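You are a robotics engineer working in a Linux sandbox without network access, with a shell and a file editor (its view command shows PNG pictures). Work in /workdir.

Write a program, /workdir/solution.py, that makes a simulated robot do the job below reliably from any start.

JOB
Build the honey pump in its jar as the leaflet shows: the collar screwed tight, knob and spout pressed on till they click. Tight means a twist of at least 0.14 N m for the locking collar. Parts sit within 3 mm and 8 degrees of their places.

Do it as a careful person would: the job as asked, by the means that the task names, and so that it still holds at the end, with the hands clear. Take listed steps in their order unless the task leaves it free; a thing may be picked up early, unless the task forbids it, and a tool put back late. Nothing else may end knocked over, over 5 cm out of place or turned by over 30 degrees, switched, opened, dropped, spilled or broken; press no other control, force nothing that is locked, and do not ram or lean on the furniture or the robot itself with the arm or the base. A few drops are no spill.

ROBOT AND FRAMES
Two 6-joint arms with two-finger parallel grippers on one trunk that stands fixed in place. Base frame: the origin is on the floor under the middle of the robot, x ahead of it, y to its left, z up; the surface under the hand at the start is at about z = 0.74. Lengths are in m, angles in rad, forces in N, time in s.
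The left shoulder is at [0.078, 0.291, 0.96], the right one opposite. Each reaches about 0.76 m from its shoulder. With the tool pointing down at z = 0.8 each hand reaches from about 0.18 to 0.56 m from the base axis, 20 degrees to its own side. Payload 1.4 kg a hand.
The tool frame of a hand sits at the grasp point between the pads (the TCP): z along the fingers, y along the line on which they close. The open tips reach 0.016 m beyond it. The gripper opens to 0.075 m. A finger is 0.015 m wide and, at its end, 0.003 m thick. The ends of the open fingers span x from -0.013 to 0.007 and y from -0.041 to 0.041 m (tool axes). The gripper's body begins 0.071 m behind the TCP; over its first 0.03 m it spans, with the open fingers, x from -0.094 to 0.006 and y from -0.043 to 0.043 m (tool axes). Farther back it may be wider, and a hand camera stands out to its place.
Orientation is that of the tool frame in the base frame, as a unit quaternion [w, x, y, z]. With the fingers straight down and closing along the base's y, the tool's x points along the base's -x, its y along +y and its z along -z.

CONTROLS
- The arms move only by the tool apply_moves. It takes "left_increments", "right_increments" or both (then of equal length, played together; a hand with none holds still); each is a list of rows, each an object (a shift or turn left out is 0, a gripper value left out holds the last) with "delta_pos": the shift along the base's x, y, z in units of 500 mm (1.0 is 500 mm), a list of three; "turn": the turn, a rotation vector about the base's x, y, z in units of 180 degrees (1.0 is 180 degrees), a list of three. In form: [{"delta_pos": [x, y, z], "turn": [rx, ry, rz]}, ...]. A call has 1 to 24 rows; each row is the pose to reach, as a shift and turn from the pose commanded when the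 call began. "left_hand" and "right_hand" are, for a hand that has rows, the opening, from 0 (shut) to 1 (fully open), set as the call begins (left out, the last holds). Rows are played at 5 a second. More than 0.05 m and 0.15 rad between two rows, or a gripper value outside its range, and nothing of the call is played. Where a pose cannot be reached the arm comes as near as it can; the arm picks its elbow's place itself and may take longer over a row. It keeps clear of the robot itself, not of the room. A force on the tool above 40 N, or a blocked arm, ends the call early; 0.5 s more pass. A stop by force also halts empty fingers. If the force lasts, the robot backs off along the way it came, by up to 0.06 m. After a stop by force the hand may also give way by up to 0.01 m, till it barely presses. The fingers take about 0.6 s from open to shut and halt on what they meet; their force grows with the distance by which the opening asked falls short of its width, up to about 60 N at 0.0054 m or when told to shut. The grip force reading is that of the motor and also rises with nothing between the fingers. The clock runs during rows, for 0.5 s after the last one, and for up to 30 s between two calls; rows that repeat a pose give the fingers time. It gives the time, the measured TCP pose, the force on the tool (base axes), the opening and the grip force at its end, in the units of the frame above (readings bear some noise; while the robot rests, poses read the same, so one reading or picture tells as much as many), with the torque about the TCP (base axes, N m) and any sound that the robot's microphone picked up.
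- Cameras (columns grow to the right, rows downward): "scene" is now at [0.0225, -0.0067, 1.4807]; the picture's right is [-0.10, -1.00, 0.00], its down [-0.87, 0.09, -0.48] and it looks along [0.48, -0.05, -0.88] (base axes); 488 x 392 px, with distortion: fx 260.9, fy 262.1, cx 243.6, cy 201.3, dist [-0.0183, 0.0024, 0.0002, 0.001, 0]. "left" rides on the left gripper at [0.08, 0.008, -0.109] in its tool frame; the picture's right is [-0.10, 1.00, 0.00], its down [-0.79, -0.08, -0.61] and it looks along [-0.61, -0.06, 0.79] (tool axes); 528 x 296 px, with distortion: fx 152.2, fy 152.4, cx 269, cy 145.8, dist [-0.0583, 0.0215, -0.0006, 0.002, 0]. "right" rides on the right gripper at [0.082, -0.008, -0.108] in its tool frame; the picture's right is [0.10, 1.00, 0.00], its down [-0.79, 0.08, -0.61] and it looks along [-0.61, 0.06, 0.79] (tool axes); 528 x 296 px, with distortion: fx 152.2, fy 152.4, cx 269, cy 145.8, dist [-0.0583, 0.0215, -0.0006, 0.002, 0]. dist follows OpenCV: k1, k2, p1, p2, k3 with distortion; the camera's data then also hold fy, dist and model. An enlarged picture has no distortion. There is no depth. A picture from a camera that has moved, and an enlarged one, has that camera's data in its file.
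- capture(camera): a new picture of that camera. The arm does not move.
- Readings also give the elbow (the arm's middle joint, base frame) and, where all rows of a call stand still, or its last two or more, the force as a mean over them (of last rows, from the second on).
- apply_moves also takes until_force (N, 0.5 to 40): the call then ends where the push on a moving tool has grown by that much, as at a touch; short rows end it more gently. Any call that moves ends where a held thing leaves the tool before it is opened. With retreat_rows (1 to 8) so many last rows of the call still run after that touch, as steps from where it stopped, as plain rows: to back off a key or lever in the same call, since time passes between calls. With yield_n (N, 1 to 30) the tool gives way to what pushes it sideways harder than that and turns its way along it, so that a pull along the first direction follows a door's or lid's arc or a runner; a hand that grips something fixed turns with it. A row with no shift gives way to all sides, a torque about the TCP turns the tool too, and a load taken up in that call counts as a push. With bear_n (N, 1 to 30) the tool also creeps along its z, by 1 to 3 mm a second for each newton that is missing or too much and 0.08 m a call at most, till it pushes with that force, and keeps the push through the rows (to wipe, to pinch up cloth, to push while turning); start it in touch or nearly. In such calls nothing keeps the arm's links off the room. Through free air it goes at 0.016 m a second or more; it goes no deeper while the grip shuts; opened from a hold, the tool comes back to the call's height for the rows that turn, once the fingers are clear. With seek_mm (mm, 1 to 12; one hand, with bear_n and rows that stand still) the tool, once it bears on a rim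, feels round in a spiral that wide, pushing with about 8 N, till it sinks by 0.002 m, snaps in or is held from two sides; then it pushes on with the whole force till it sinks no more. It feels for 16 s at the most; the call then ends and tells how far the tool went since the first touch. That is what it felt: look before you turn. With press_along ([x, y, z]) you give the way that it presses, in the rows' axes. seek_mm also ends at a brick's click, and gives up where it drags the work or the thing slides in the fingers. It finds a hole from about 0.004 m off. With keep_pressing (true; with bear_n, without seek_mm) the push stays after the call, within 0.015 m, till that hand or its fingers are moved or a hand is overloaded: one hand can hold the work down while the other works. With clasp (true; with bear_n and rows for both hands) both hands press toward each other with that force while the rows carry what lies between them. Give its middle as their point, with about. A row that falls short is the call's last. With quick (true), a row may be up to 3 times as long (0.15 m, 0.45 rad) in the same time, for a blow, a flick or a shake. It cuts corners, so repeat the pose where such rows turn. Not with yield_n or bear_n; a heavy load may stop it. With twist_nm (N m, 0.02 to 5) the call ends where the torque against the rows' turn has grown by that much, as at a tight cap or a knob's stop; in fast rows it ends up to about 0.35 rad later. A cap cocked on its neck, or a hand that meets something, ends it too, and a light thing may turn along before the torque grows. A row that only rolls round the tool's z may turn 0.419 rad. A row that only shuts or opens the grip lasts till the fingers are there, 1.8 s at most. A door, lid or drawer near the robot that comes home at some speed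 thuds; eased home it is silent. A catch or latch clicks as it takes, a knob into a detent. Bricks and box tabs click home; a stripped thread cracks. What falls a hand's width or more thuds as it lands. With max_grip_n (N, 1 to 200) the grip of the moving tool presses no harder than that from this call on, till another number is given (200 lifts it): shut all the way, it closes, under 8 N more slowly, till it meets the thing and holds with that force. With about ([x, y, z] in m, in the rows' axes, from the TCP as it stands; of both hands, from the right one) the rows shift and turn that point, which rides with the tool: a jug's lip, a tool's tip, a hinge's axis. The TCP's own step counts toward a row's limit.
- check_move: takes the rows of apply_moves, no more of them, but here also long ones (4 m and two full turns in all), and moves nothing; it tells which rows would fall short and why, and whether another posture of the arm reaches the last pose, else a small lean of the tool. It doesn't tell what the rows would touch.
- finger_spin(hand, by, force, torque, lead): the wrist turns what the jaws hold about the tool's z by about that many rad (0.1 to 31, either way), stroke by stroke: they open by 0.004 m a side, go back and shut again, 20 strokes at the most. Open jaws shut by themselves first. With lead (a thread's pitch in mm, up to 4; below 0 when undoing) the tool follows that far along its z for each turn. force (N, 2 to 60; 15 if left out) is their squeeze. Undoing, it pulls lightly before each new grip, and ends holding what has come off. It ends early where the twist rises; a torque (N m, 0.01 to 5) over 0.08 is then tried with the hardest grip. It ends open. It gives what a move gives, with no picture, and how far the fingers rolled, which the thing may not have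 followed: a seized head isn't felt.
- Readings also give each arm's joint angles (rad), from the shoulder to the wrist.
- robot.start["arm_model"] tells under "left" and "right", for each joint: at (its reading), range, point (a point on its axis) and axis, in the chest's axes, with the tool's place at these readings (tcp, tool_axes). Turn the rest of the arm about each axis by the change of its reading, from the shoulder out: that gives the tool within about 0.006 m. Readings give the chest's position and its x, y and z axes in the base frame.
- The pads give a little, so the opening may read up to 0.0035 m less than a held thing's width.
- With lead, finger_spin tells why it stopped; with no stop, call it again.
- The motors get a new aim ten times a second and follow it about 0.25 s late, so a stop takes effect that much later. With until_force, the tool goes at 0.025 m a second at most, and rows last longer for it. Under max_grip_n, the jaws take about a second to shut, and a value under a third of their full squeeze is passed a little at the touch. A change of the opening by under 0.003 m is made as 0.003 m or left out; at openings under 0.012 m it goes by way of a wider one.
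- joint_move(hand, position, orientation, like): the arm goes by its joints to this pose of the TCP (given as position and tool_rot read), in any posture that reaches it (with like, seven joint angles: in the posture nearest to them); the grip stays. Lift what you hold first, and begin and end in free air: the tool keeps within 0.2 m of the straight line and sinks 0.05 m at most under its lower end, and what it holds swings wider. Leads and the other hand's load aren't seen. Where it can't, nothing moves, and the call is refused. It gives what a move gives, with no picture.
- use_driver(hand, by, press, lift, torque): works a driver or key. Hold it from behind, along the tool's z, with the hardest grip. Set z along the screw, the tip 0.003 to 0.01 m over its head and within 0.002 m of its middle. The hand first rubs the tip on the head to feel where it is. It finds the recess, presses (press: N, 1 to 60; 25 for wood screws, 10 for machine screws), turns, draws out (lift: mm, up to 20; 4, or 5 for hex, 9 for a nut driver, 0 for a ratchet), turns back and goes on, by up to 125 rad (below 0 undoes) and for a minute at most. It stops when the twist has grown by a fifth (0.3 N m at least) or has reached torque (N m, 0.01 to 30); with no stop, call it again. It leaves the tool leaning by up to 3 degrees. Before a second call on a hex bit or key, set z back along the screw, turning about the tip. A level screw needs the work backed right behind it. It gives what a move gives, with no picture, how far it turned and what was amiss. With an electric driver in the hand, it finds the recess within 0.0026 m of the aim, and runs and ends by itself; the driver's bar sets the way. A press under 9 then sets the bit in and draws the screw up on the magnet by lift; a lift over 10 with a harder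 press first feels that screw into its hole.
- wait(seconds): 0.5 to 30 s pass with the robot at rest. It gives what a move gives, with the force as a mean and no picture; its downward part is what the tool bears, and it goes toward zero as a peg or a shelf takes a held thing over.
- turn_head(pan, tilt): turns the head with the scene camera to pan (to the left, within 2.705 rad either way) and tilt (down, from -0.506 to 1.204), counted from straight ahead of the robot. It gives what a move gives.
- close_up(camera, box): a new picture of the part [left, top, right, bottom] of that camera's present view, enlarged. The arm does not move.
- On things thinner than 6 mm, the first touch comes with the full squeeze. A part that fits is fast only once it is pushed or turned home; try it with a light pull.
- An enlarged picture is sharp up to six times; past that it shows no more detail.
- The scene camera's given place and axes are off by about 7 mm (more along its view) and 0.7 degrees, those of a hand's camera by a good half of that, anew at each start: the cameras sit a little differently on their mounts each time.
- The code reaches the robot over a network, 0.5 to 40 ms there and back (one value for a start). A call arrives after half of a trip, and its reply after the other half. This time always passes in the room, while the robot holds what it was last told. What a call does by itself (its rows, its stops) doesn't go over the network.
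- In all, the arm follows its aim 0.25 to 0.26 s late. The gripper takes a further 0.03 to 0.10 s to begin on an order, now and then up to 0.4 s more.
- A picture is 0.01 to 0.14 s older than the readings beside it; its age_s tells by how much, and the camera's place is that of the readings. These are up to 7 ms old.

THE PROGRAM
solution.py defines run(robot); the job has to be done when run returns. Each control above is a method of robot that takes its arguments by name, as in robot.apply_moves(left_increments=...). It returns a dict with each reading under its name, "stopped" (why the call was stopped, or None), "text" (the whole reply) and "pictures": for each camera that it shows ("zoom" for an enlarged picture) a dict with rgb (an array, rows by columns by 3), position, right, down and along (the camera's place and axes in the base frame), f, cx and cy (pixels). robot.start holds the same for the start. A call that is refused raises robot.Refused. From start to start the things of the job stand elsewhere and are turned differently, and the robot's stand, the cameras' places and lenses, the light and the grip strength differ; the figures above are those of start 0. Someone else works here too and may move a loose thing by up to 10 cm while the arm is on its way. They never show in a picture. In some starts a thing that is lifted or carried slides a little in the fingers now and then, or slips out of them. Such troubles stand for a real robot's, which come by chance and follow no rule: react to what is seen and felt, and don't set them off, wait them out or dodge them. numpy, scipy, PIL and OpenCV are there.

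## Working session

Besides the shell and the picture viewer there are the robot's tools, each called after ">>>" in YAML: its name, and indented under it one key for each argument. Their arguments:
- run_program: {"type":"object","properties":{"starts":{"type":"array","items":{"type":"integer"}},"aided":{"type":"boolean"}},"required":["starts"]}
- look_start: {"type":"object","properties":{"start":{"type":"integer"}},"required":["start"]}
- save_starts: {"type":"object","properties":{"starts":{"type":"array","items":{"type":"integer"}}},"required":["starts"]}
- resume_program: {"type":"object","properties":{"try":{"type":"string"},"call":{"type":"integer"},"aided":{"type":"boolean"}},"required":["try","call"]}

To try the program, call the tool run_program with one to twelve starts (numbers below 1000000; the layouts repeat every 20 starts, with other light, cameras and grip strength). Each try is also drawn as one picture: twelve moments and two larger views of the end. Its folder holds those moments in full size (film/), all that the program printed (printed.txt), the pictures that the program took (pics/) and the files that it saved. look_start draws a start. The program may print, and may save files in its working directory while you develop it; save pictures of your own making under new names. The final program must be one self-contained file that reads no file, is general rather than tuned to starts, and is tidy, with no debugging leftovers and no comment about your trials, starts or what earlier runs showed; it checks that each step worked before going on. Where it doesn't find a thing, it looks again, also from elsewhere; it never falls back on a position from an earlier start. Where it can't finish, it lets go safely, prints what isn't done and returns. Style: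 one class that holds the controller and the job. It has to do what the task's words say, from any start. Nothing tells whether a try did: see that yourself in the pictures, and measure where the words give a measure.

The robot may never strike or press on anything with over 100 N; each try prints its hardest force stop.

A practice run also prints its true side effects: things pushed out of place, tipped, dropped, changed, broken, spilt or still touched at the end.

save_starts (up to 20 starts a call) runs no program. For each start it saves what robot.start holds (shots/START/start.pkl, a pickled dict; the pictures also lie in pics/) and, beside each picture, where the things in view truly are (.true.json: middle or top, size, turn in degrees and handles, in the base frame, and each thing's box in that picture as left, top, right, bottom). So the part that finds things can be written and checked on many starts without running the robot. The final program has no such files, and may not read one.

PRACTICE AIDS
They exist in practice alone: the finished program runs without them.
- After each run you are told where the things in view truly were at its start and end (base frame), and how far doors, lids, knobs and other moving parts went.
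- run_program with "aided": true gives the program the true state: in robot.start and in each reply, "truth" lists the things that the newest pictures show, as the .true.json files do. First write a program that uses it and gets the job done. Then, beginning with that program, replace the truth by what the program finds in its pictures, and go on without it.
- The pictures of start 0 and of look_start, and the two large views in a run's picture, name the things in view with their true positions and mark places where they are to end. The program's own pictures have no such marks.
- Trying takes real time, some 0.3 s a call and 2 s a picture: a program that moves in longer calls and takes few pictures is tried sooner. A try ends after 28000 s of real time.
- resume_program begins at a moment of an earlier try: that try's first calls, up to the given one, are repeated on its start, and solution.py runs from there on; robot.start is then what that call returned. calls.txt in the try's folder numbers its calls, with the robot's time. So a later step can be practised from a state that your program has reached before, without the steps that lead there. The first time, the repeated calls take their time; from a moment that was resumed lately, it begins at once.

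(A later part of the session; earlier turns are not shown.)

```bash
cd /workdir && cat src/e_arm.py src/f_grips.py src/g_control.py
```

```text
# ---------------------------------------------------------------- the arms

SIDES = {"left": 1, "right": -1}
JOINT_AXES = np.array([Z, Y, Y, Y, Z, X])
JOINT_SEATS = pose(MM * np.array([(0, 0, 0), (20, 0, 0), (0, 0, 264), (245, 0, 60), (74, 0, 0), (0, 0, 0)]))
JOINT_SEATS[2] = JOINT_SEATS[2] @ spin(Y, -np.pi / 2)
TOOL_SEAT = pose((0.1663, 0, -0.044), rot(Y * np.pi / 2))
JOINT_LOW = np.array([-2.0, -1.5, 0.45, -1.51, -1.51, -2.04])
JOINT_HIGH = np.array([2.0, 2.0, 2.9, 1.51, 1.51, 2.04])
LINK_MASSES = (1, (0, 0, 0.13), 1.4), (2, (0.13, 0, 0.05), 1.0), (3, (0.06, 0, 0.02), 0.45), (5, (0.057, 0, 0), 1.0)
STIFFNESS = np.array([80, 80, 80, 12, 12, 12])
FRICTION_LAG = np.array([4, 15, 11, 10, 8, 6]) * 1e-3
SAG = np.array([0, -2, -3, 1, 0, 0]) * 1e-3
BACKLASH = 0.002
FULL_OPENING = 0.075
TRUNK = shape(solid(grid((-60, 162), (-412, 412), (835, 895))), solid(drum([(30, 890), (30, 1500)], (-35, 0))))

# What the readings don't tell of an arm, in rows of six: the place of its foot, the seat of its tool,
# and for each joint its zero, its give under load, its backlash and what is left over.
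FLAW_MEAN = np.array([[0] * 6] * 3 + [[0, 0, 0, 0.007, 0.007, 0], [BACKLASH] * 6, [0] * 6]).ravel()
FLAW_SPREAD = np.array([[0.02, 0.02, 0.008, 0.015, 0.015, 0.03], [0.001] * 3 + [0.007] * 3, [0.028] * 6,
                        [1e-4, 0.001, 0.001, 0.004, 0.006, 0.001], [0.0007] * 6,
                        [0.001, 0.001, 0.001, 0.002, 0.002, 0.002]]).ravel()


def links(angles):
    """The frames of the six joints and of the tool, from the arm's foot."""
    frames = [np.eye(4)]
    for k in range(6):
        frames.append(frames[-1] @ JOINT_SEATS[k] @ spin(JOINT_AXES[k], angles[..., k]))
    return np.stack(frames[1:] + [frames[-1] @ TOOL_SEAT], -3)


def tool_at(angles):
    return links(angles)[..., 6, :, :]


def joint_angles(tools):
    """The joint angles that bring the tool to these poses; out of reach, the elbow is left straight."""
    wrist = carry(tools, (-0.044, 0, -0.1663))
    heading = np.arctan2(wrist[..., 1], wrist[..., 0])
    axes = rot(np.multiply.outer(-heading, Z)) @ tools[..., :3, :3]
    pitch = (np.arctan2(-axes[..., 2, 2], axes[..., 0, 2]) + np.pi / 2) % (2 * np.pi) - np.pi / 2
    yaw = np.arcsin(np.clip(axes[..., 1, 2], -1, 1))
    roll = np.arctan2(np.sin(pitch) * axes[..., 0, 1] + np.cos(pitch) * axes[..., 2, 1],
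                      (axes[..., 1, 1] + 1e-12) / np.maximum(np.cos(yaw), 1e-6))
    out = length(wrist[..., :2]) - 0.02 - 0.074 * np.cos(pitch)
    up = wrist[..., 2] + 0.074 * np.sin(pitch)
    upper, fore = 0.264, np.hypot(0.245, 0.06)
    bend = np.arccos(np.clip((out ** 2 + up ** 2 - upper ** 2 - fore ** 2) / (2 * upper * fore), -1, 1))
    shoulder = np.arctan2(out, up) - np.arctan2(fore * np.sin(bend), upper + fore * np.cos(bend))
    elbow = bend + np.arctan2(0.06, 0.245)
    return np.stack([heading, shoulder, elbow, pitch - shoulder - elbow + np.pi / 2, yaw, roll], -1)


def leeway(angles):
    """How far the nearest joint is from the end of its range."""
    return np.minimum(angles - JOINT_LOW, JOINT_HIGH - angles).min(-1)


def levers(frames, point):
    """How a point moves with each joint."""
    axes = np.einsum("kij,kj->ki", frames[:6, :3, :3], JOINT_AXES)
    return np.cross(axes, point - frames[:6, :3, 3])


def torques(angles, force):
    """What a force on the tool does to each joint."""
    frames = links(angles)
    return levers(frames, frames[6, :3, 3]) @ force


def burden(arm):
    """The downward force on the tool: the weight of what it holds, less the push that it exerts."""
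    return (arm.part.weight if arm.part else 0.0) - arm.push


def joint_errors(arm, angles, flaws):
    frames = links(angles)
    load = torques(angles, -burden(arm) * Z)
    for k, at, mass in LINK_MASSES:
        load -= 9.81 * mass * levers(frames, carry(frames[k], at))[:, 2] * (np.arange(6) <= k)
    flank = np.clip(arm.flank + load / 0.04, -1, 1)
    return np.einsum("...kj,kj->...j", flaws[..., 2:, :], [np.ones(6), load, flank, np.ones(6)])


def true_links(arm, angles, flaws=None):
    """Where the links truly are, in the kit's frame, when the motors read these angles."""
    flaws = arm.flaws if flaws is None else flaws
    flaws = flaws.reshape(flaws.shape[:-1] + (6, 6))
    errors = joint_errors(arm, angles if angles.ndim == 1 else angles[len(angles) // 2], flaws)
    frames = twisted(arm.foot, flaws[..., :1, :]) @ links(angles + errors)
    frames[..., 6, :, :] = twisted(frames[..., 6, :, :], flaws[..., 1, :])
    return frames


def motor_angles(arm, tools):
    """The readings at which the tool truly has these poses; exact for one, near enough for a stack."""
    flaws = arm.flaws.reshape(6, 6)
    true = joint_angles(inverse(twisted(arm.foot, flaws[0])) @ tools @ inverse(twisted(np.eye(4), flaws[1])))
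    angles = true - joint_errors(arm, arm.angles, flaws)
    for _ in range(2 * (tools.ndim == 2)):
        angles = true - joint_errors(arm, angles, flaws)
    return angles


def tool_doubt(arm):
    """The tool's pose as reckoned, its slopes against the arm's flaws, and its covariance."""
    tools = true_links(arm, arm.angles, arm.flaws + 1e-5 * np.eye(37, 36, -1))[:, 6]
    slopes = twist(tools[0], tools[1:]).T / 1e-5
    return tools[0], slopes, slopes @ arm.doubt @ slopes.T


def learn_flaws(arm, seen, information):
    """A Kalman update of the arm's flaws from a fit that placed the tool."""
    reckoned, slopes, doubt = tool_doubt(arm)
    gain = arm.doubt @ slopes.T @ np.linalg.inv(doubt)
    arm.flaws = arm.flaws + gain @ twist(reckoned, seen)
    arm.doubt = arm.doubt - gain @ (doubt - np.linalg.inv(np.linalg.inv(doubt) + information)) @ gain.T


def note_travel(arm, angles):
    """Takes in a new reading: backlash changes sides, and what was only locally true fades."""
    travel, arm.angles = angles - arm.angles, angles
    arm.flank = np.clip(arm.flank - travel / BACKLASH, -1, 1)
    kept = np.r_[np.ones(30), np.exp(-np.abs(travel) / 0.2 - 0.02)]
    arm.flaws = arm.flaws * kept
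    arm.doubt = arm.doubt * np.outer(kept, kept) + np.diag((1 - kept ** 2) * FLAW_SPREAD ** 2)


def row_aims(start, end, pace):
    """Joint aims from one to another, no farther apart than a row may be."""
    tools = tool_at(np.linspace(start, end, 9))
    hops = twist(tools[:-1], tools[1:])
    count = 8 * max(length(hops[:, :3]).max() / 0.04, length(hops[:, 3:]).max() / 0.13, np.abs(end - start).max() / 1.2)
    return list(np.linspace(start, end, 2 + int(count / pace))[1:])


def tool_pose(position, heading, tilt, roll=0.0):
    """A tool that leans from straight down toward a heading."""
    return pose(position) @ spin(Z, heading) @ spin(Y, np.pi - np.asarray(tilt)) @ spin(Z, roll)


# A finger, level by level from its tip: z, x of the near and of the far edge, and thickness.
FINGER = np.array([(16, 5.4, -3, 3), (8, 6.2, -12.3, 3.9), (-14, 8.3, -26.7, 6.4), (-26, 9.4, -34.5, 10),
                   (-40, 10.8, -43.6, 14.4), (-56, 12.3, -56, 19), (-71, 12.3, -80, 20)])


def finger_shape(side):
    levels = [[(x, side * y, z) for y in (0, thick) for x in (near, far)] for z, near, far, thick in FINGER]
    inner_near, inner_far, outer_near, _ = np.swapaxes(levels, 0, 1)
    lines = inner_near[:6], inner_far[:5], outer_near[:6], [outer_near[0], inner_near[0], inner_far[0]]
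    return shape(*[edge(line, 0, 1.5) for line in lines], *[solid(a + b) for a, b in zip(levels, levels[1:])])


def finger_beads(side):
    rows = []
    for z, count in (14.2, 2), (9, 3), (2, 4), (-6, 4), (-14, 4), (-24, 4), (-36, 4), (-50, 4), (-62, 5):
        near, far, thick = (np.interp(-z, -FINGER[:, 0], column) for column in FINGER.T[1:])
        across = np.linspace(near - thick / 2, far + thick / 2, count)
        spare = max(-z / 12, 0)
        rows.append(beads(grid(across, [side * (thick / 2 + spare)], [z]), thick / 2 + spare))
    return np.vstack(rows)


FINGER_SHAPES = {side: finger_shape(side) for side in (-1, 1)}
FINGER_BEADS = {side: finger_beads(side) for side in (-1, 1)}
PALM = shape(solid(grid((-92, 12), (-46, 46), (-84, -58))), solid(grid((-100, -70), (-16, 16), (-116, -84))),
             solid(drum([(31, -84), (31, -175)], (-44, 0))), solid(grid((-20, 80), (-12, 12), (-128, -112))),
             solid(grid((70, 104), (-22, 22), (-136, -104))))
PALM_BEADS = np.vstack([beads(grid((-1, -22, -43, -64, -84), (-36, -12, 12, 36), [-71]), 13),
                        beads(grid([-44], [0], (-108, -140, -170)), 33), beads([(-86, 0, -100)], 20),
                        beads(grid((0, 22, 44, 66), [0], [-120]), 10), beads(grid([87], (-6, 6), [-119]), 18)])
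LIMBS = {1: ([(0, 0, 70), (0, 0, 264)], 42), 2: ([(0, 0, 0), (50, 0, 58), (245, 0, 60)], 38),
         3: ([(74, 0, -30), (74, 0, 100)], 42)}
LIMB_SHAPES = {k: shape(*pipe(path, radius).solids) for k, (path, radius) in LIMBS.items()}
LIMB_BEADS = {k: edge(path, radius, 45)[:, (0, 1, 2, 6)] for k, (path, radius) in LIMBS.items()}


# ---------------------------------------------------------------- the parts and the ways to hold them

SPARE = 14 * MM
RELEASE = 8 * MM
APPROACH = 45 * MM
HOVER = 24 * MM
DETOUR = 4.0
ATTEMPTS = 8
TIGHT = 0.25
GAZES = unit([(0, 0, -1), (0.3, -1, -1), (0.3, 1, -1), (1, 0, -1)])


def hand_room(tools, openings, things):
    """The least gap between a hand and things; the palm has to keep farther off than the fingers."""
    gaps = [clearance(tools @ pose(np.multiply.outer(side * openings / 2, Y)), FINGER_BEADS[side], things)
            for side in (-1, 1)]
    return np.min(gaps + [clearance(tools, PALM_BEADS, things, 36 * MM) - 6 * MM], 0)


def grips(points, axes, width, depths=(4, 8, 12), cost=0.0):
    """Tool poses in a part's frame that close along the axes on the points (mm), with widths and costs."""
    seats = pose(np.array(points)[:, None] * MM, swing(Y, np.array(axes, float))).reshape(-1, 1, 1, 4, 4)
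    tools = seats @ spin(Y, steps(0, 352, 7.5) * DEG)[:, None] @ pose(grid([2], [0], -np.array(depths)) * MM)
    costs = np.resize(cost + (np.array(depths) / 15) ** 2, tools.size // 16)
    return tools.reshape(-1, 4, 4), np.full(len(costs), width * MM), costs


def kit_part(name, ups, tries, *ways, tint="plain", force=60, weight=0.0, turns=True, flips=False):
    """A part of the pump. Ups are its directions that may point up as it lies; it may be alike when turned or flipped."""
    form = SHAPES[name.split()[-1]]
    symmetries = spin(Z, steps(0, 345, 15) * DEG if turns else [0.0])
    if flips:
        symmetries = np.vstack([symmetries, pose(2 * form.middle, rot(np.pi * X)) @ symmetries])
    tools, widths, costs = map(np.concatenate, zip(*ways))
    alone = [thing(name, form)]
    free = hand_room(tools, widths + 3 * MM, alone) > 1 * MM
    for back in 0, APPROACH / 3:
        free &= hand_room(tools @ pose(-back * Z), widths + SPARE, alone) > 2 * MM
    points = np.vstack([form.corners, form.edges[form.edges[:, 6] == 0, :3]])
    return Record(name=name, shape=form, ups=unit(ups), tries=tries, tint=tint, force=force, weight=weight, round=turns,
                  symmetries=symmetries, grips=Record(tools=tools[free], widths=widths[free], costs=costs[free]),
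                  beads=beads(points[thinned(len(points), 97)] / MM, 0), chain=(), views=[], tried=[],
                  offered=False, done=False,
                  guesses=[pose(np.r_[tee, 14] * MM) for tee in TEES if "ball" in name])


def kit_parts():
    """The parts in the leaflet's order."""
    around, upright = hoop(1, 0, count=24)[1:], hoop(1, 0, count=12)[1:, ::-1]
    return [
        kit_part("body", [Z, X, -X], 40000, grips([(*BARREL, 100)], around, 31.6, (2, 8)),
                 grips([(*OUTLET, 90)], around, 24.5, (2, 8), 0.4), weight=3.8, turns=False),
        *[kit_part(name, [Z], 3000, grips([(0, 0, 0)], [Y], 16, (9, 11)), force=20)
          for name in ("first ball", "second ball")],
        kit_part("spring", [Z, -Z, X], 20000, grips(grid([0], [0], (13, 27.5, 42)), [Y], 22), force=15, flips=True),
        kit_part("plunger", [Z, Z, X - 0.09 * Z], 10000, grips(grid([0], [0], (58, 72)), [Y], 9.7)),
        kit_part("lid", [Z], 15000, grips(grid([38.2], (-12, 0, 12), [19]), [X, -X], 9.5),
                 grips(grid([38.2], [0], (17, 22)), [Y, -Y], 48.8, cost=0.3), turns=False),
        kit_part("collar", [Z, Z, -Z, X], 20000, grips(grid([0], [0], (14, 19)), [Y], 42.3)),
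        kit_part("ring", [Z, -Z, X], 3000, grips([(0, 0, 5.5)], [Y], 23.6, (8, 11, 13.5)), tint="yellow", force=25,
                 flips=True),
        kit_part("knob", [Z, -Z, X], 4000, grips(grid([0], [0], (6, 9)), [Y], 38, (8, 11, 13)), tint="red"),
        kit_part("spout", [(x, side, z) for x, z in ((0, -0.27), (0.15, 0.27)) for side in (-1, 1)], 60000,
                 grips([(0, 0, 7)], around, 25, (6, 11)),
                 grips([(-1, 0, 25)], [Y, -Y], 10.6, (6, 11)),
                 grips(grid((-28, -50), [0], [35.7]), upright, 10.6, (8, 12), 1.0), turns=False)]


# ---------------------------------------------------------------- the controller and the job

class HoneyPump:
    """Drives the robot through the leaflet. A step that can't be done raises RuntimeError."""

    def __init__(self, robot):
        self.robot = robot
        self.troubles = RuntimeError, ValueError, robot.Refused
        self.reply = robot.start
        self.arms = [self.make_arm(name, side) for name, side in SIDES.items()]
        self.scene = Record(name="scene", lens=robot.start["pictures"]["scene"], chain=None)
        self.fixtures = []
        self.parts = kit_parts()
        self.kit = Record(**{part.name.replace(" ", "_"): part for part in self.parts})
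        self.chance = np.random.default_rng(0)
        self.clicked = False
        self.set_seats()

    def make_arm(self, name, side):
        lens, shoulder = self.reply["pictures"][name], pose((0.06, 0.3 * side, 0.96))
        told = self.told_tool(name)
        arm = Record(name=name, side=side, lens=lens, shoulder=shoulder, foot=shoulder, flaws=FLAW_MEAN,
                     doubt=np.diag(FLAW_SPREAD ** 2), flank=np.zeros(6), way=np.ones(6), trim=SAG, part=None,
                     angles=joint_angles(inverse(shoulder) @ told), width=FULL_OPENING, placed=False, push=0.0,
                     mount=node(inverse(told) @ told_camera(lens), 4 * MM, 0.1 * DEG))
        arm.aim, arm.wanted, arm.adrift = arm.angles, arm.angles, True
        arm.rest = joint_angles(tool_pose((0.19, 0.2 * side, 0.07), 0.8 * side, 0.15))
        self.renew(arm)
        return arm

    # ---- readings

    def told_tool(self, name):
        turn = Rotation.from_quat(np.roll(self.reply[name + "_tool_rot"], -1))
        return pose(self.reply[name + "_position"], turn.as_matrix())

    def take(self, reply):
        self.reply = reply
        self.clicked |= re.search("heard:.*(snap|click)", reply["text"]) is not None
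        for arm in self.arms:
            angles = joint_angles(inverse(arm.shoulder) @ self.told_tool(arm.name))
            moved = length(tool_at(angles)[:3, 3] - tool_at(arm.angles)[:3, 3]) > 0.15 * MM
            width, arm.width = arm.width, reply[arm.name + "_width"]
            if moved or abs(width - arm.width) > 0.15 * MM or np.abs(angles - arm.angles).max() > 0.004:
                note_travel(arm, angles)
                self.renew(arm)

    def renew(self, arm):
        """Gives the arm new nodes for where it is now; earlier views keep the ones that they saw."""
        tool, _, doubt = tool_doubt(arm)
        arm.tool = node(tool)
        arm.tool.weight = np.linalg.inv(doubt)
        arm.chain = arm.tool, arm.mount
        frames = true_links(arm, arm.angles)
        pieces = [(arm.name + " finger", FINGER_SHAPES[side], arm.tool, node(pose(side * arm.width / 2 * Y)))
                  for side in (-1, 1)]
        pieces += [("palm", PALM, arm.tool), *[("limb", form, node(frames[k])) for k, form in LIMB_SHAPES.items()]]
        arm.things = [thing(*piece, margin=25 * MM) for piece in pieces]

    def other(self, arm):
        return self.arms[arm is self.arms[0]]

    def standing(self, *left_out):
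        """The fixtures, and the parts that are known to lie or sit somewhere."""
        return self.fixtures + [thing(part.name, part.shape, *part.chain) for part in self.parts
                                if len(part.chain) == 1 and not any(part is item for item in left_out)]

    def carried(self, arm):
        return arm.things + [thing(part.name, part.shape, arm.tool, part.chain[1]) for part in [arm.part] if part]

    def things(self):
        return self.standing() + self.carried(self.arms[0]) + self.carried(self.arms[1])

    # ---- moving

    def send(self, arm, aims, **options):
        """Plays joint aims as rows; tells whether all of them were played."""
        for first in range(0, len(aims), 24):
            start, tools = tool_at(arm.aim), tool_at(np.array(aims[first:first + 24]))
            rows = [{"delta_pos": ((tool - start)[:3, 3] / 0.5).tolist(),
                     "turn": (rotvec(tool[:3, :3] @ start[:3, :3].T) / np.pi).tolist()} for tool in tools]
            self.take(self.robot.apply_moves(**{arm.name + "_increments": rows}, **options))
            arm.aim = aims[first:first + 24][-1]
            if self.reply["stopped"] or "out of reach" in self.reply["text"] or "bear_n" in options:
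                arm.aim, arm.wanted, arm.adrift = arm.angles, arm.angles, True
            if arm.part and arm.width < arm.part.width - 3 * MM:
                part, arm.part = arm.part, None
                part.chain = ()
                raise RuntimeError(f"the {part.name} slipped out of the fingers")
            if arm.wanted is arm.angles:
                return False
        return True

    def jump(self, arm, angles):
        """A move by absolute pose, after which the robot's aim is known again."""
        angles = np.clip(angles, JOINT_LOW, JOINT_HIGH)
        tool, side = arm.shoulder @ tool_at(angles), arm.side
        turn = np.roll(Rotation.from_matrix(tool[:3, :3]).as_quat(), 1)
        like = [-side * angles[0], angles[1], 0.0, angles[2], angles[3], np.pi / 2 + side * angles[4], -side * angles[5]]
        self.take(self.robot.joint_move(hand=arm.name, position=tool[:3, 3].tolist(), orientation=turn.tolist(),
                                        like=list(map(float, like))))
        arm.aim, arm.wanted, arm.adrift = angles, angles, False

    def drive(self, arm, route, pace=1.0, **options):
        """Follows joint angles, aiming ahead by what friction and load hold back; tells whether it got through."""
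        if leeway(np.array(route)).min() < -0.12:
            raise RuntimeError(f"the {arm.name} arm can't reach that far")
        aims = [arm.aim]
        for there in route:
            way = np.where(np.abs(there - arm.wanted) > 1e-3, np.sign(there - arm.wanted), arm.way)
            lead = way * FRICTION_LAG + arm.trim + torques(there, burden(arm) * Z) / STIFFNESS
            if (way != arm.way).any():
                aims += row_aims(aims[-1], arm.wanted + lead, 1.0)
            aims += row_aims(aims[-1], there + lead, pace)
            arm.wanted, arm.way = there, way
        return self.send(arm, aims[1:], **options)

    def line(self, arm, tool):
        """Joint angles along the straight line from where the tool was sent last to a pose."""
        start = true_links(arm, arm.wanted)[6]
        count = 1 + int(length(twist(start, tool) * (1, 1, 1, 0.1, 0.1, 0.1)) / (10 * MM))
        return [motor_angles(arm, between(start, tool, k / count)) for k in range(1, count + 1)]

    def glide(self, arm, tool, pace=0.25):
        return self.drive(arm, self.line(arm, tool), pace)

    def line_up(self, arm, tool, direction, within, point=(0, 0, 0)):
        """Brings a point of the tool to its place by short runs in a direction, since joints stick on small steps."""
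        for run in range(8):
            miss = carry(arm.tool.pose, point) - carry(tool, point)
            if length(np.cross(miss, direction)) < within and length(miss) < 2 * MM + within:
                return
            if run > 1 and miss @ direction < -6 * MM:
                raise RuntimeError(f"the {arm.name} hand has met something")
            goal, start = (motor_angles(arm, pose(-back * direction) @ tool) for back in (0, 8 * MM))
            if np.abs(goal - arm.wanted).max() < 0.002:
                arm.trim = np.clip(arm.trim + 0.6 * (goal - arm.angles), -0.03, 0.03)
            way = np.where(goal > start, 1, -1)
            self.drive(arm, [start - 0.6 * way * FRICTION_LAG, *np.linspace(start, goal, 4)[1:]], 0.6)

    def gaps(self, arm, postures, things):
        """The room that the arm and its load have in each of these postures."""
        frames = true_links(arm, postures)
        gaps = [clearance(frames[:, k], balls, things) for k, balls in LIMB_BEADS.items()]
        gaps.append(hand_room(frames[:, 6], arm.width, things))
        if arm.part:
            gaps.append(clearance(frames[:, 6] @ arm.part.chain[1].pose, arm.part.beads, things))
        return np.min(gaps, 0)

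    def find_route(self, arm, goal):
        """The shortest way through free air over a few postures of raised arm, or None."""
        things = self.standing() + self.carried(self.other(arm))
        ends = np.array([arm.angles, goal])
        lifts = [end + (0, -up, out, (up - out) * keep, 0, 0) for end in (*ends, ends.mean(0))
                 for up, out in ((0.12, 0), (0.3, 0), (0.3, -0.25), (0.5, 0.3), (0.7, 0.2)) for keep in (0, 1)]
        stops = np.clip(np.vstack([ends, arm.rest, lifts]), JOINT_LOW, JOINT_HIGH)
        stops[:2] = ends
        tips = tool_at(stops)[:, :3, 3]
        room = self.gaps(arm, ends, things) - 1.5 * MM
        costs = length((stops[:, None] - stops) * (1, 1, 0.7, 0.4, 0.3, 0.2)) + 0.1
        checked = {}
        while True:
            total, before = dijkstra(costs, indices=0, return_predecessors=True)
            if not np.isfinite(total[1]):
                return None
            order = [1]
            while order[0]:
                order.insert(0, before[order[0]])
            for a, b in zip(order, order[1:]):
                if (a, b) not in checked:
                    postures = np.linspace(stops[a], stops[b], 3 + int(costs[a, b] / 0.025))
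                    from_ends = length(tool_at(postures)[:, None, :3, 3] - tips[:2])
                    needed = np.minimum((room + 0.15 * from_ends).min(1), 22 * MM)
                    checked[a, b] = (self.gaps(arm, postures, things) > needed).all()
                if not checked[a, b]:
                    costs[a, b] = np.inf
                    break
            else:
                return stops[order[1:]]

    def travel(self, arm, goal):
        """Takes the arm to joint angles through free air, with the other arm out of its way."""
        self.park(self.other(arm))
        if not self.follow(arm, self.find_route(arm, goal)):
            raise RuntimeError(f"the {arm.name} arm did not get through")

    def follow(self, arm, route):
        arm.trim = SAG
        return route is not None and self.drive(arm, route, 0.7 if arm.part else 1.0)

    def park(self, arm):
        away = np.abs(arm.angles - arm.rest).max() > 0.1
        if (not away or self.follow(arm, self.find_route(arm, arm.rest))) and arm.adrift:
            with contextlib.suppress(self.robot.Refused):
                self.jump(arm, arm.rest)

    def set_fingers(self, arm, opening, force=200):
        opening = float(np.clip(opening / FULL_OPENING, 0, 1))
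        self.drive(arm, [arm.wanted], max_grip_n=force, **{arm.name + "_hand": opening})
```

```bash
cd /workdir && cat src/h_look.py src/i_survey.py src/j_plan.py
```

```text
    # ---- looking

    def snap(self, camera, around=None, radius=0.0):
        """A picture of a camera: the whole of it, or the enlarged surroundings of a point."""
        if around is None:
            picture = self.robot.capture(camera=camera.name)["pictures"][camera.name]
        else:
            box = zoom_box(camera.lens, carry(inverse(placed(camera.chain)), around), radius)
            picture = self.robot.close_up(camera=camera.name, box=box)["pictures"]["zoom"]
        view = make_view(picture)
        view.camera, view.chain, view.things = camera, camera.chain or view.chain, self.things()
        return view

    def find_kit(self):
        """Finds the board and the jar with the scene camera, and sets everything in their frame."""
        for arm in self.arms:
            self.jump(arm, arm.rest)
        for gaze in None, (0.0, 0.95), (0.6, 0.95), (-0.6, 0.95):
            if gaze and "head pan, tilt" in self.reply:
                self.take(self.robot.turn_head(pan=gaze[0], tilt=gaze[1]))
            self.scene.chain = None
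            view = self.snap(self.scene)
            for guess in board_guesses(view):
                self.set_kit(guess)
                camera = node(inverse(guess) @ view.told, 30 * MM, 2 * DEG)
                view.chain, view.things, self.scene.chain = (camera,), self.things(), (camera,)
                motions = pose(grid(*[steps(-24, 24, 4) * MM] * 2, [0])) @ spin(Z, steps(-3, 3, 1) * DEG)[:, None]
                lock_on([view], camera, inverse(camera.pose) @ motions.reshape(-1, 4, 4) @ camera.pose, 10 * MM)
                views = self.scene_views()
                fit(views, [camera], np.array([5, 3, 2, 1, 0, 0]) * MM, LANDMARKS)
                if kit_agreement(views) > 0.4:
                    yaw = rot(rotvec(view.told[:3, :3] @ camera.pose[:3, :3].T) * Z)
                    self.set_kit(pose(view.told[:3, 3] - yaw @ camera.pose[:3, 3], yaw))
                    self.scene.chain = node(camera.pose, 0.5 * MM, 0.05 * DEG),
                    return
        raise RuntimeError("the board with the jar was not found")

    def set_kit(self, kit):
        self.fixtures = [thing(name, form, node(np.eye(4))) for name, form in
                         (("board", BOARD), ("stands", STANDS), ("jar", JAR), ("table", TABLE), ("room", KEEP_OUT))]
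        self.fixtures.append(thing("trunk", TRUNK, node(inverse(kit)), margin=12 * MM))
        for arm in self.arms:
            arm.foot = inverse(kit) @ arm.shoulder
            self.renew(arm)

    def scene_views(self):
        return [self.snap(self.scene, (x, y, 0.02), 0.16) for x, y in grid((-0.11, 0.08), (-0.16, 0.16))]

    def place_hand(self, arm, view):
        """Places a hand by a whole picture of its camera; the first time, also the camera on the hand."""
        if not arm.placed:
            shifts = pose(grid(*[steps(-10, 10, 1) * MM] * 3))
            tool, fingers = arm.tool.pose, [arm.name + " finger"]
            views = [view, self.snap(arm, carry(tool, -0.012 * Z), 0.035)]
            scores = sum(try_motions(each, tool @ shifts @ inverse(tool), 2.0, fingers) for each in views)
            arm.mount.pose = inverse(shifts[scores.argmax()]) @ arm.mount.prior
            fit(views, [arm.mount], np.array([2, 1, 0.5, 0]) * MM, fingers)
            turns = pose(rotation=rot(grid(*[steps(-12, 12, 1) * DEG] * 2, steps(-7.5, 7.5, 2.5) * DEG)))
            motions = pose(np.outer((-0.015, 0, 0.015), Z))[:, None] @ turns
            eye = pose(arm.mount.pose[:3, 3])
            arm.placed = lock_on([view], arm.tool, eye @ motions.reshape(-1, 4, 4) @ inverse(eye), 10 * MM) > 0.35
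            if not arm.placed:
                raise RuntimeError(f"the {arm.name} camera did not make out the kit")
        doubt = np.sqrt(np.diag(np.linalg.inv(arm.tool.weight)))
        slack = np.clip(2 * length(doubt[:3]) + 0.4 * length(doubt[3:]), 2 * MM, 10 * MM)
        return fit([view], [arm.tool], slack * np.array([1, 0.6, 0.3, 0]), LANDMARKS)

    def look(self, arm, around, radius):
        """A whole and an enlarged picture of a hand's camera, with the hand placed by them."""
        views = [self.snap(arm)]
        self.place_hand(arm, views[0])
        views.append(self.snap(arm, around, radius))
        self.learn(arm, fit(views, [arm.tool], (1.5 * MM, 0.7 * MM, 0), LANDMARKS))
        return views

    def learn(self, arm, information):
        floor = np.diag(np.repeat([0.25 * MM, 0.06 * DEG], 3) ** 2)
        learn_flaws(arm, arm.tool.pose, np.linalg.inv(np.linalg.inv(information + np.eye(6)) + floor))
        arm.tool.prior, arm.tool.weight = arm.tool.pose, np.linalg.inv(tool_doubt(arm)[2])

    def go_to_watch(self, arm, target, distances, worth, screens=(), squints=(0,)):
        """Aims a hand's camera at a target from the free place whose line of sight is worth most."""
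        heading, slope, distance, roll, squint = grid(steps(-165, 180, 15) * DEG, steps(0, 70, 10) * DEG, distances,
                                                      steps(-90, 90, 30) * DEG, squints).T
        sights = tool_pose(target, heading, slope, roll) @ pose(-np.outer(distance, Z))
        tools = sights @ spin(X, squint) @ spin(Y, 15 * DEG) @ pose(-arm.mount.pose[:3, 3])
        postures = motor_angles(arm, tools)
        scores = worth(sights) - 1.5 * distance - 0.03 * length(postures - arm.angles) - 0.2 * np.abs(squint)
        usable = np.flatnonzero((leeway(postures) > 0.05) & (tools[:, 2, 3] > 0.12) & np.isfinite(scores))
        screens = [*screens, *self.other(arm).things]
        things = self.standing() + self.carried(self.other(arm)) + screens
        for batch in np.array_split(usable[np.argsort(-scores[usable])], 1 + len(usable) // 40):
            batch = batch[~hidden(np.asarray(target), sights[batch, :3, 3], screens, start=10 * MM)]
            for k in batch[self.gaps(arm, postures[batch], things) > 26 * MM] if len(batch) else ():
                route = self.find_route(arm, postures[k])
                if route is not None:
                    return self.follow(arm, route)
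        return False

    # ---- finding the parts

    def look_over(self, gaze):
        """Views of the whole board from the scene camera, and from both hands along a line of sight."""
        for arm in self.arms:
            self.park(arm)
        views = self.scene_views()
        for arm in self.arms:
            for x in -0.11, 0.08:
                around = np.array([x, 0.11 * arm.side, 0.02])
                if self.go_to_watch(arm, around, (0.34, 0.39, 0.45),
                                    lambda sights: sights[:, :3, 2] @ gaze + 0.5 * np.abs(sights[:, 1, 1] * gaze[2])):
                    views += self.look(arm, around, 0.135)[1:]
            self.park(arm)
        return views

    def survey(self, gaze, views):
        """Adds views of the board to these, and places every loose part that they show."""
        views = views + self.look_over(gaze)
        loose = [part for part in self.parts if not part.done and len(part.chain) < 2]
        for part in loose:
            part.guesses = [placed(part.chain)] if part.chain else part.guesses
            part.chain, views = (), showing(views, part)
        order = "knob ring lid body collar spout plunger spring ball".split()
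        for afresh in False, True:
            for part in sorted(loose, key=lambda part: order.index(part.name.split()[-1])):
                if not part.chain and (afresh or part.guesses):
                    found = [clues(view) for view in views]
                    frames = [*part.guesses, *(likely_poses(part, found, self.chance) if afresh else ())]
                    part.score, link = best_fit(part, frames, found)
                    if part.score > (0.1 if afresh else 0.18):
                        part.chain, views = (link,), showing(views, part, link)
        for part in loose:
            part.views = views
        return views

    def confirm(self, arm, part, afresh=False):
        """Refines a loose part's place by a hand's camera; one that isn't there is forgotten."""
        if on_pump(placed(part.chain)):
            return self.watch(part, placed(part.chain), [arm])
        middle = carry(placed(part.chain), part.shape.middle)
        views = showing(part.views + self.look(arm, middle, part.shape.reach + 30 * MM)[1:], part)
        found, link = [clues(view) for view in views], node(placed(part.chain), 3 * MM, 5 * DEG)
        if afresh:
            near = SEARCH_AREA[length((SEARCH_AREA - middle)[:, :2]) < 20 * MM]
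            link = best_fit(part, [link.pose, *likely_poses(part, found, self.chance, near)], found)[1] or link
        fit_part(part, link, showing(views, part, link), (3 * MM, 2 * MM, 1 * MM, 0.5 * MM, 0))
        part.score = support(part, link.pose, found[-1])
        part.chain, part.views = (link,), views
        if part.score < 0.08:
            part.chain, part.views, part.guesses = (), views[-1:], []
        return bool(part.chain)

    def watch(self, part, frame, hands):
        """Places a part that is on the pump, near a pose; one that the cameras don't show there is forgotten."""
        link = node(frame, *part.seat.play)
        around, radius = carry(frame, part.shape.middle), part.shape.reach + 25 * MM
        views = [self.look(hand, around, radius)[1] for hand in hands] + [self.snap(self.scene, around, radius)]
        views = showing(views, part, link)
        shifts = grid(steps(-4, 4, 1), steps(-4, 4, 1), steps(-8, 16, 1)) * MM
        scores = sum(try_motions(view, pose(shifts), 1.5, [part.name]) for view in views) - 10 * length(shifts)
        link.pose = link.prior = pose(shifts[scores.argmax()]) @ frame
        fit(views, [link], np.array([1.5, 1, 0.6, 0]) * MM, [part.name])
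        part.score = agreement(views, part.name)[0]
        part.chain = (link,) if part.score > 0.3 else ()
        self.shown = views
        return bool(part.chain)

    def view_closely(self, point, distances, worth, **options):
        """Sends the nearer hand, or else the other one, to look at a point; gives those that got there."""
        for arm in sorted(self.arms, key=lambda arm: length(arm.foot[:3, 3] - point)):
            self.park(self.other(arm))
            if not arm.part and self.go_to_watch(arm, point, distances, worth, **options):
                return [arm]
        return []

    def inspect(self, part):
        """Has a close look at a loose part, from a side from which it has not been seen yet."""
        middle = carry(placed(part.chain), part.shape.middle)
        seen = unit([X, *[middle - placed(view.chain)[:3, 3] for view in part.views]])

        def worth(sights):
            return np.minimum(angle_between(sights[:, None, :3, 2], seen).min(1), 0.6)
        hands = self.view_closely(middle, (0.26, 0.32, 0.4), worth, screens=self.standing(part))
        return not hands or self.confirm(hands[0], part, afresh=True)

    def locate(self, part):
        views = []
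        for gaze in GAZES:
            if part.chain and self.inspect(part):
                return
            views = self.survey(gaze, views + part.views[-1:] * (len(part.views) == 1))
        if not part.chain or not self.inspect(part):
            raise RuntimeError(f"the {part.name} was not found")

    def find_parts(self):
        views = []
        for gaze in GAZES:
            if not all(part.chain for part in self.parts):
                views = self.survey(gaze, views)

    # ---- planning

    def hold_costs(self, arm, frames, grips, things, lift=40 * MM, spare=SPARE):
        """What it costs an arm to be at a part in each of these poses by each grip; infinite where it can't."""
        tools = frames[..., None, :, :] @ grips.tools
        costs = np.where(tools[..., 2, 2] < 0.2, 0.0, np.inf)
        openings = np.broadcast_to(grips.widths + spare, costs.shape)

        def reach(tools, _):
            return 25 * (leeway(motor_angles(arm, tools)) - 0.04)

        def room(tools, openings):
            return hand_room(tools, openings, things) / MM - 0.5

        def comfort(tools, _):
            postures = motor_angles(arm, tools)
            frames = true_links(arm, postures)
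            free = np.min([clearance(frames[:, k], balls, things) for k, balls in LIMB_BEADS.items()], 0) > 12 * MM
            return free / (0.01 + (postures + 0.25 * arm.side * np.eye(6)[0]) ** 2 @ (0.5, 0.1, 0, 0, 0.15, 0.1))
        stages = (0, 0), (lift, 0), (0, APPROACH), (lift / 2, 0)
        for test, (up, back) in [*itertools.product((reach, room), stages), (comfort, (0, 0))]:
            live = np.isfinite(costs)
            if live.any():
                margin = test(pose(up * Z) @ tools[live] @ pose(-back * Z), openings[live])
                costs[live] += np.where(margin > 0, 1 / (np.abs(margin) + 0.1), np.inf)
        return costs

    def gate_pose(self, gate):
        """The pose of a part as it begins to pass a gate."""
        upright = placed(self.kit.body.chain)[:3, :3] if self.kit.body.done else np.eye(3)
        heading = rot(rotvec(upright) * Z)
        return pose(carry(placed(gate.host.chain), gate.point) - gate.height * Z, heading)

    def rest_pose(self, part):
        """Where a part comes to rest on its seat."""
        frame = self.gate_pose(part.seat.gates[-1])
        frame[2, 3] = part.seat.height
        return frame

    def seat_costs(self, arm, part, grips):
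        """What it costs to put a part on its seat: for each depth to let go at, each turn of it and each grip."""
        gates, depths = part.seat.gates, part.seat.depths
        frames = pose(-np.outer(depths, Z))[:, None] @ self.gate_pose(gates[-1]) @ part.symmetries
        lift = self.gate_pose(gates[0])[2, 3] + HOVER - frames[0, 0, 2, 3]
        costs = self.hold_costs(arm, frames, grips, self.standing(part), lift, RELEASE)
        askew = part.seat.clicks & (length(carry(grips.tools, 8 * MM * Z)[:, :2]) > 14 * MM)
        return costs + 0.5 * np.arange(len(depths))[:, None, None] + np.where(askew, np.inf, 0)

    def free_spots(self, part):
        """Poses in which a part can be set down on the board, at a few of the roomiest places."""
        flat = lay_flat(part, pose(rotation=swing(part.ups[:1 if part.ups[0, 2] > 0.9 else 2], Z)) @ pose(-part.shape.middle))
        flat[:, 2, 3] -= headroom(part.shape, pose(0.5 * Z) @ flat)[0] - 0.5
        turns = spin(Z, steps(0, 0 if part.round else 340, 20) * DEG)[:, None] @ flat
        places = grid(steps(-145, 85, 15), steps(-240, 240, 15), [0]) * MM
        frames = pose(places)[:, None] @ turns.reshape(-1, 4, 4)
        others = [item for item in self.standing(part) if item.name not in ("board", "table", "room", "trunk")]
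        points = np.vstack([carry(placed(item.chain), item.shape.edges[::9, :3]) for item in others])
        hull = [thing("", shape(solid(part.shape.corners / MM)))]
        room = clearance(inverse(frames), beads(points / MM, 0), hull, 40 * MM)
        spots = []
        worth = np.minimum(room, 30 * MM).mean(1) - 0.03 * length(places - (-0.1, 0, 0))
        for _ in range(6):
            best = worth.argmax()
            spots.append(frames[best][room[best] > 12 * MM])
            worth[length(places - places[best]) < 80 * MM] = -1
        return np.vstack(spots)

    def detours(self, part, direct):
        """Spots to set a part down at and take it anew; the cost of finishing from each, and by each grip."""
        spots, things = self.free_spots(part), self.standing(part)
        holds = np.array([self.hold_costs(arm, spots[:, None] @ part.symmetries, part.grips, things).min(1)
                          for arm in self.arms])
        by_grip = direct
        for _ in range(3):
            by_spot = (holds + by_grip[:, None]).min((0, 2)) + DETOUR
            by_grip = np.minimum(direct, (holds + by_spot[:, None]).min(1, initial=np.inf) + part.grips.costs)
        return spots, by_spot, by_grip

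    def direct_costs(self, part):
        return np.array([self.seat_costs(arm, part, part.grips).min((0, 1)) for arm in self.arms]) + part.grips.costs

    def plan_strokes(self):
        """The arm, and its grip, that can turn the collar farthest at a stroke; and the collar's turns along it."""
        tools = tool_pose(17 * MM * Z, 0, steps(-40, 50, 5) * DEG) @ pose(np.array([2, 0, -6]) * MM)
        ways = Record(tools=tools, widths=np.full(len(tools), COLLAR_WIDTH))
        turns = spin(Z, steps(360, -360, -5) * DEG)
        frames = pose(np.r_[self.rest_pose(self.kit.collar)[:2, 3], COLLAR_HOME]) @ turns
        costs = np.array([self.hold_costs(arm, frames, ways, self.standing(), 0, RELEASE) for arm in self.arms])
        for count in range(25, 4, -2):
            sums = np.lib.stride_tricks.sliding_window_view(costs, count, axis=1).sum(-1)
            if np.isfinite(sums.min()):
                side, first, k = np.unravel_index(sums.argmin(), sums.shape)
                return self.arms[side], turns[first:first + count] @ tools[k]
        raise RuntimeError("no hand can turn the collar")

    def plan_pick(self, part):
        """The arm, the tool's pose in the part's frame and the width with which a loose part is best taken."""
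        frames, things = placed(part.chain) @ part.symmetries, self.standing(part)
        picks = np.array([self.hold_costs(arm, frames, part.grips, things) for arm in self.arms])
        for way in part.tried:
            picks += 2 * (angle_between((frames[:, None] @ part.grips.tools)[..., :3, 2], way) < 20 * DEG)
        direct = self.direct_costs(part)
        costs = picks + direct[:, None]
        if costs.min() > 1.5 * DETOUR:
            costs = picks + self.detours(part, direct)[2][:, None]
        if not np.isfinite(costs.min()):
            raise RuntimeError(f"no hand can get at the {part.name}")
        side, turn, k = np.unravel_index(costs.argmin(), costs.shape)
        self.cost = costs.min(), picks[side, turn, k]
        return self.arms[side], part.symmetries[turn] @ part.grips.tools[k], part.grips.widths[k]
```

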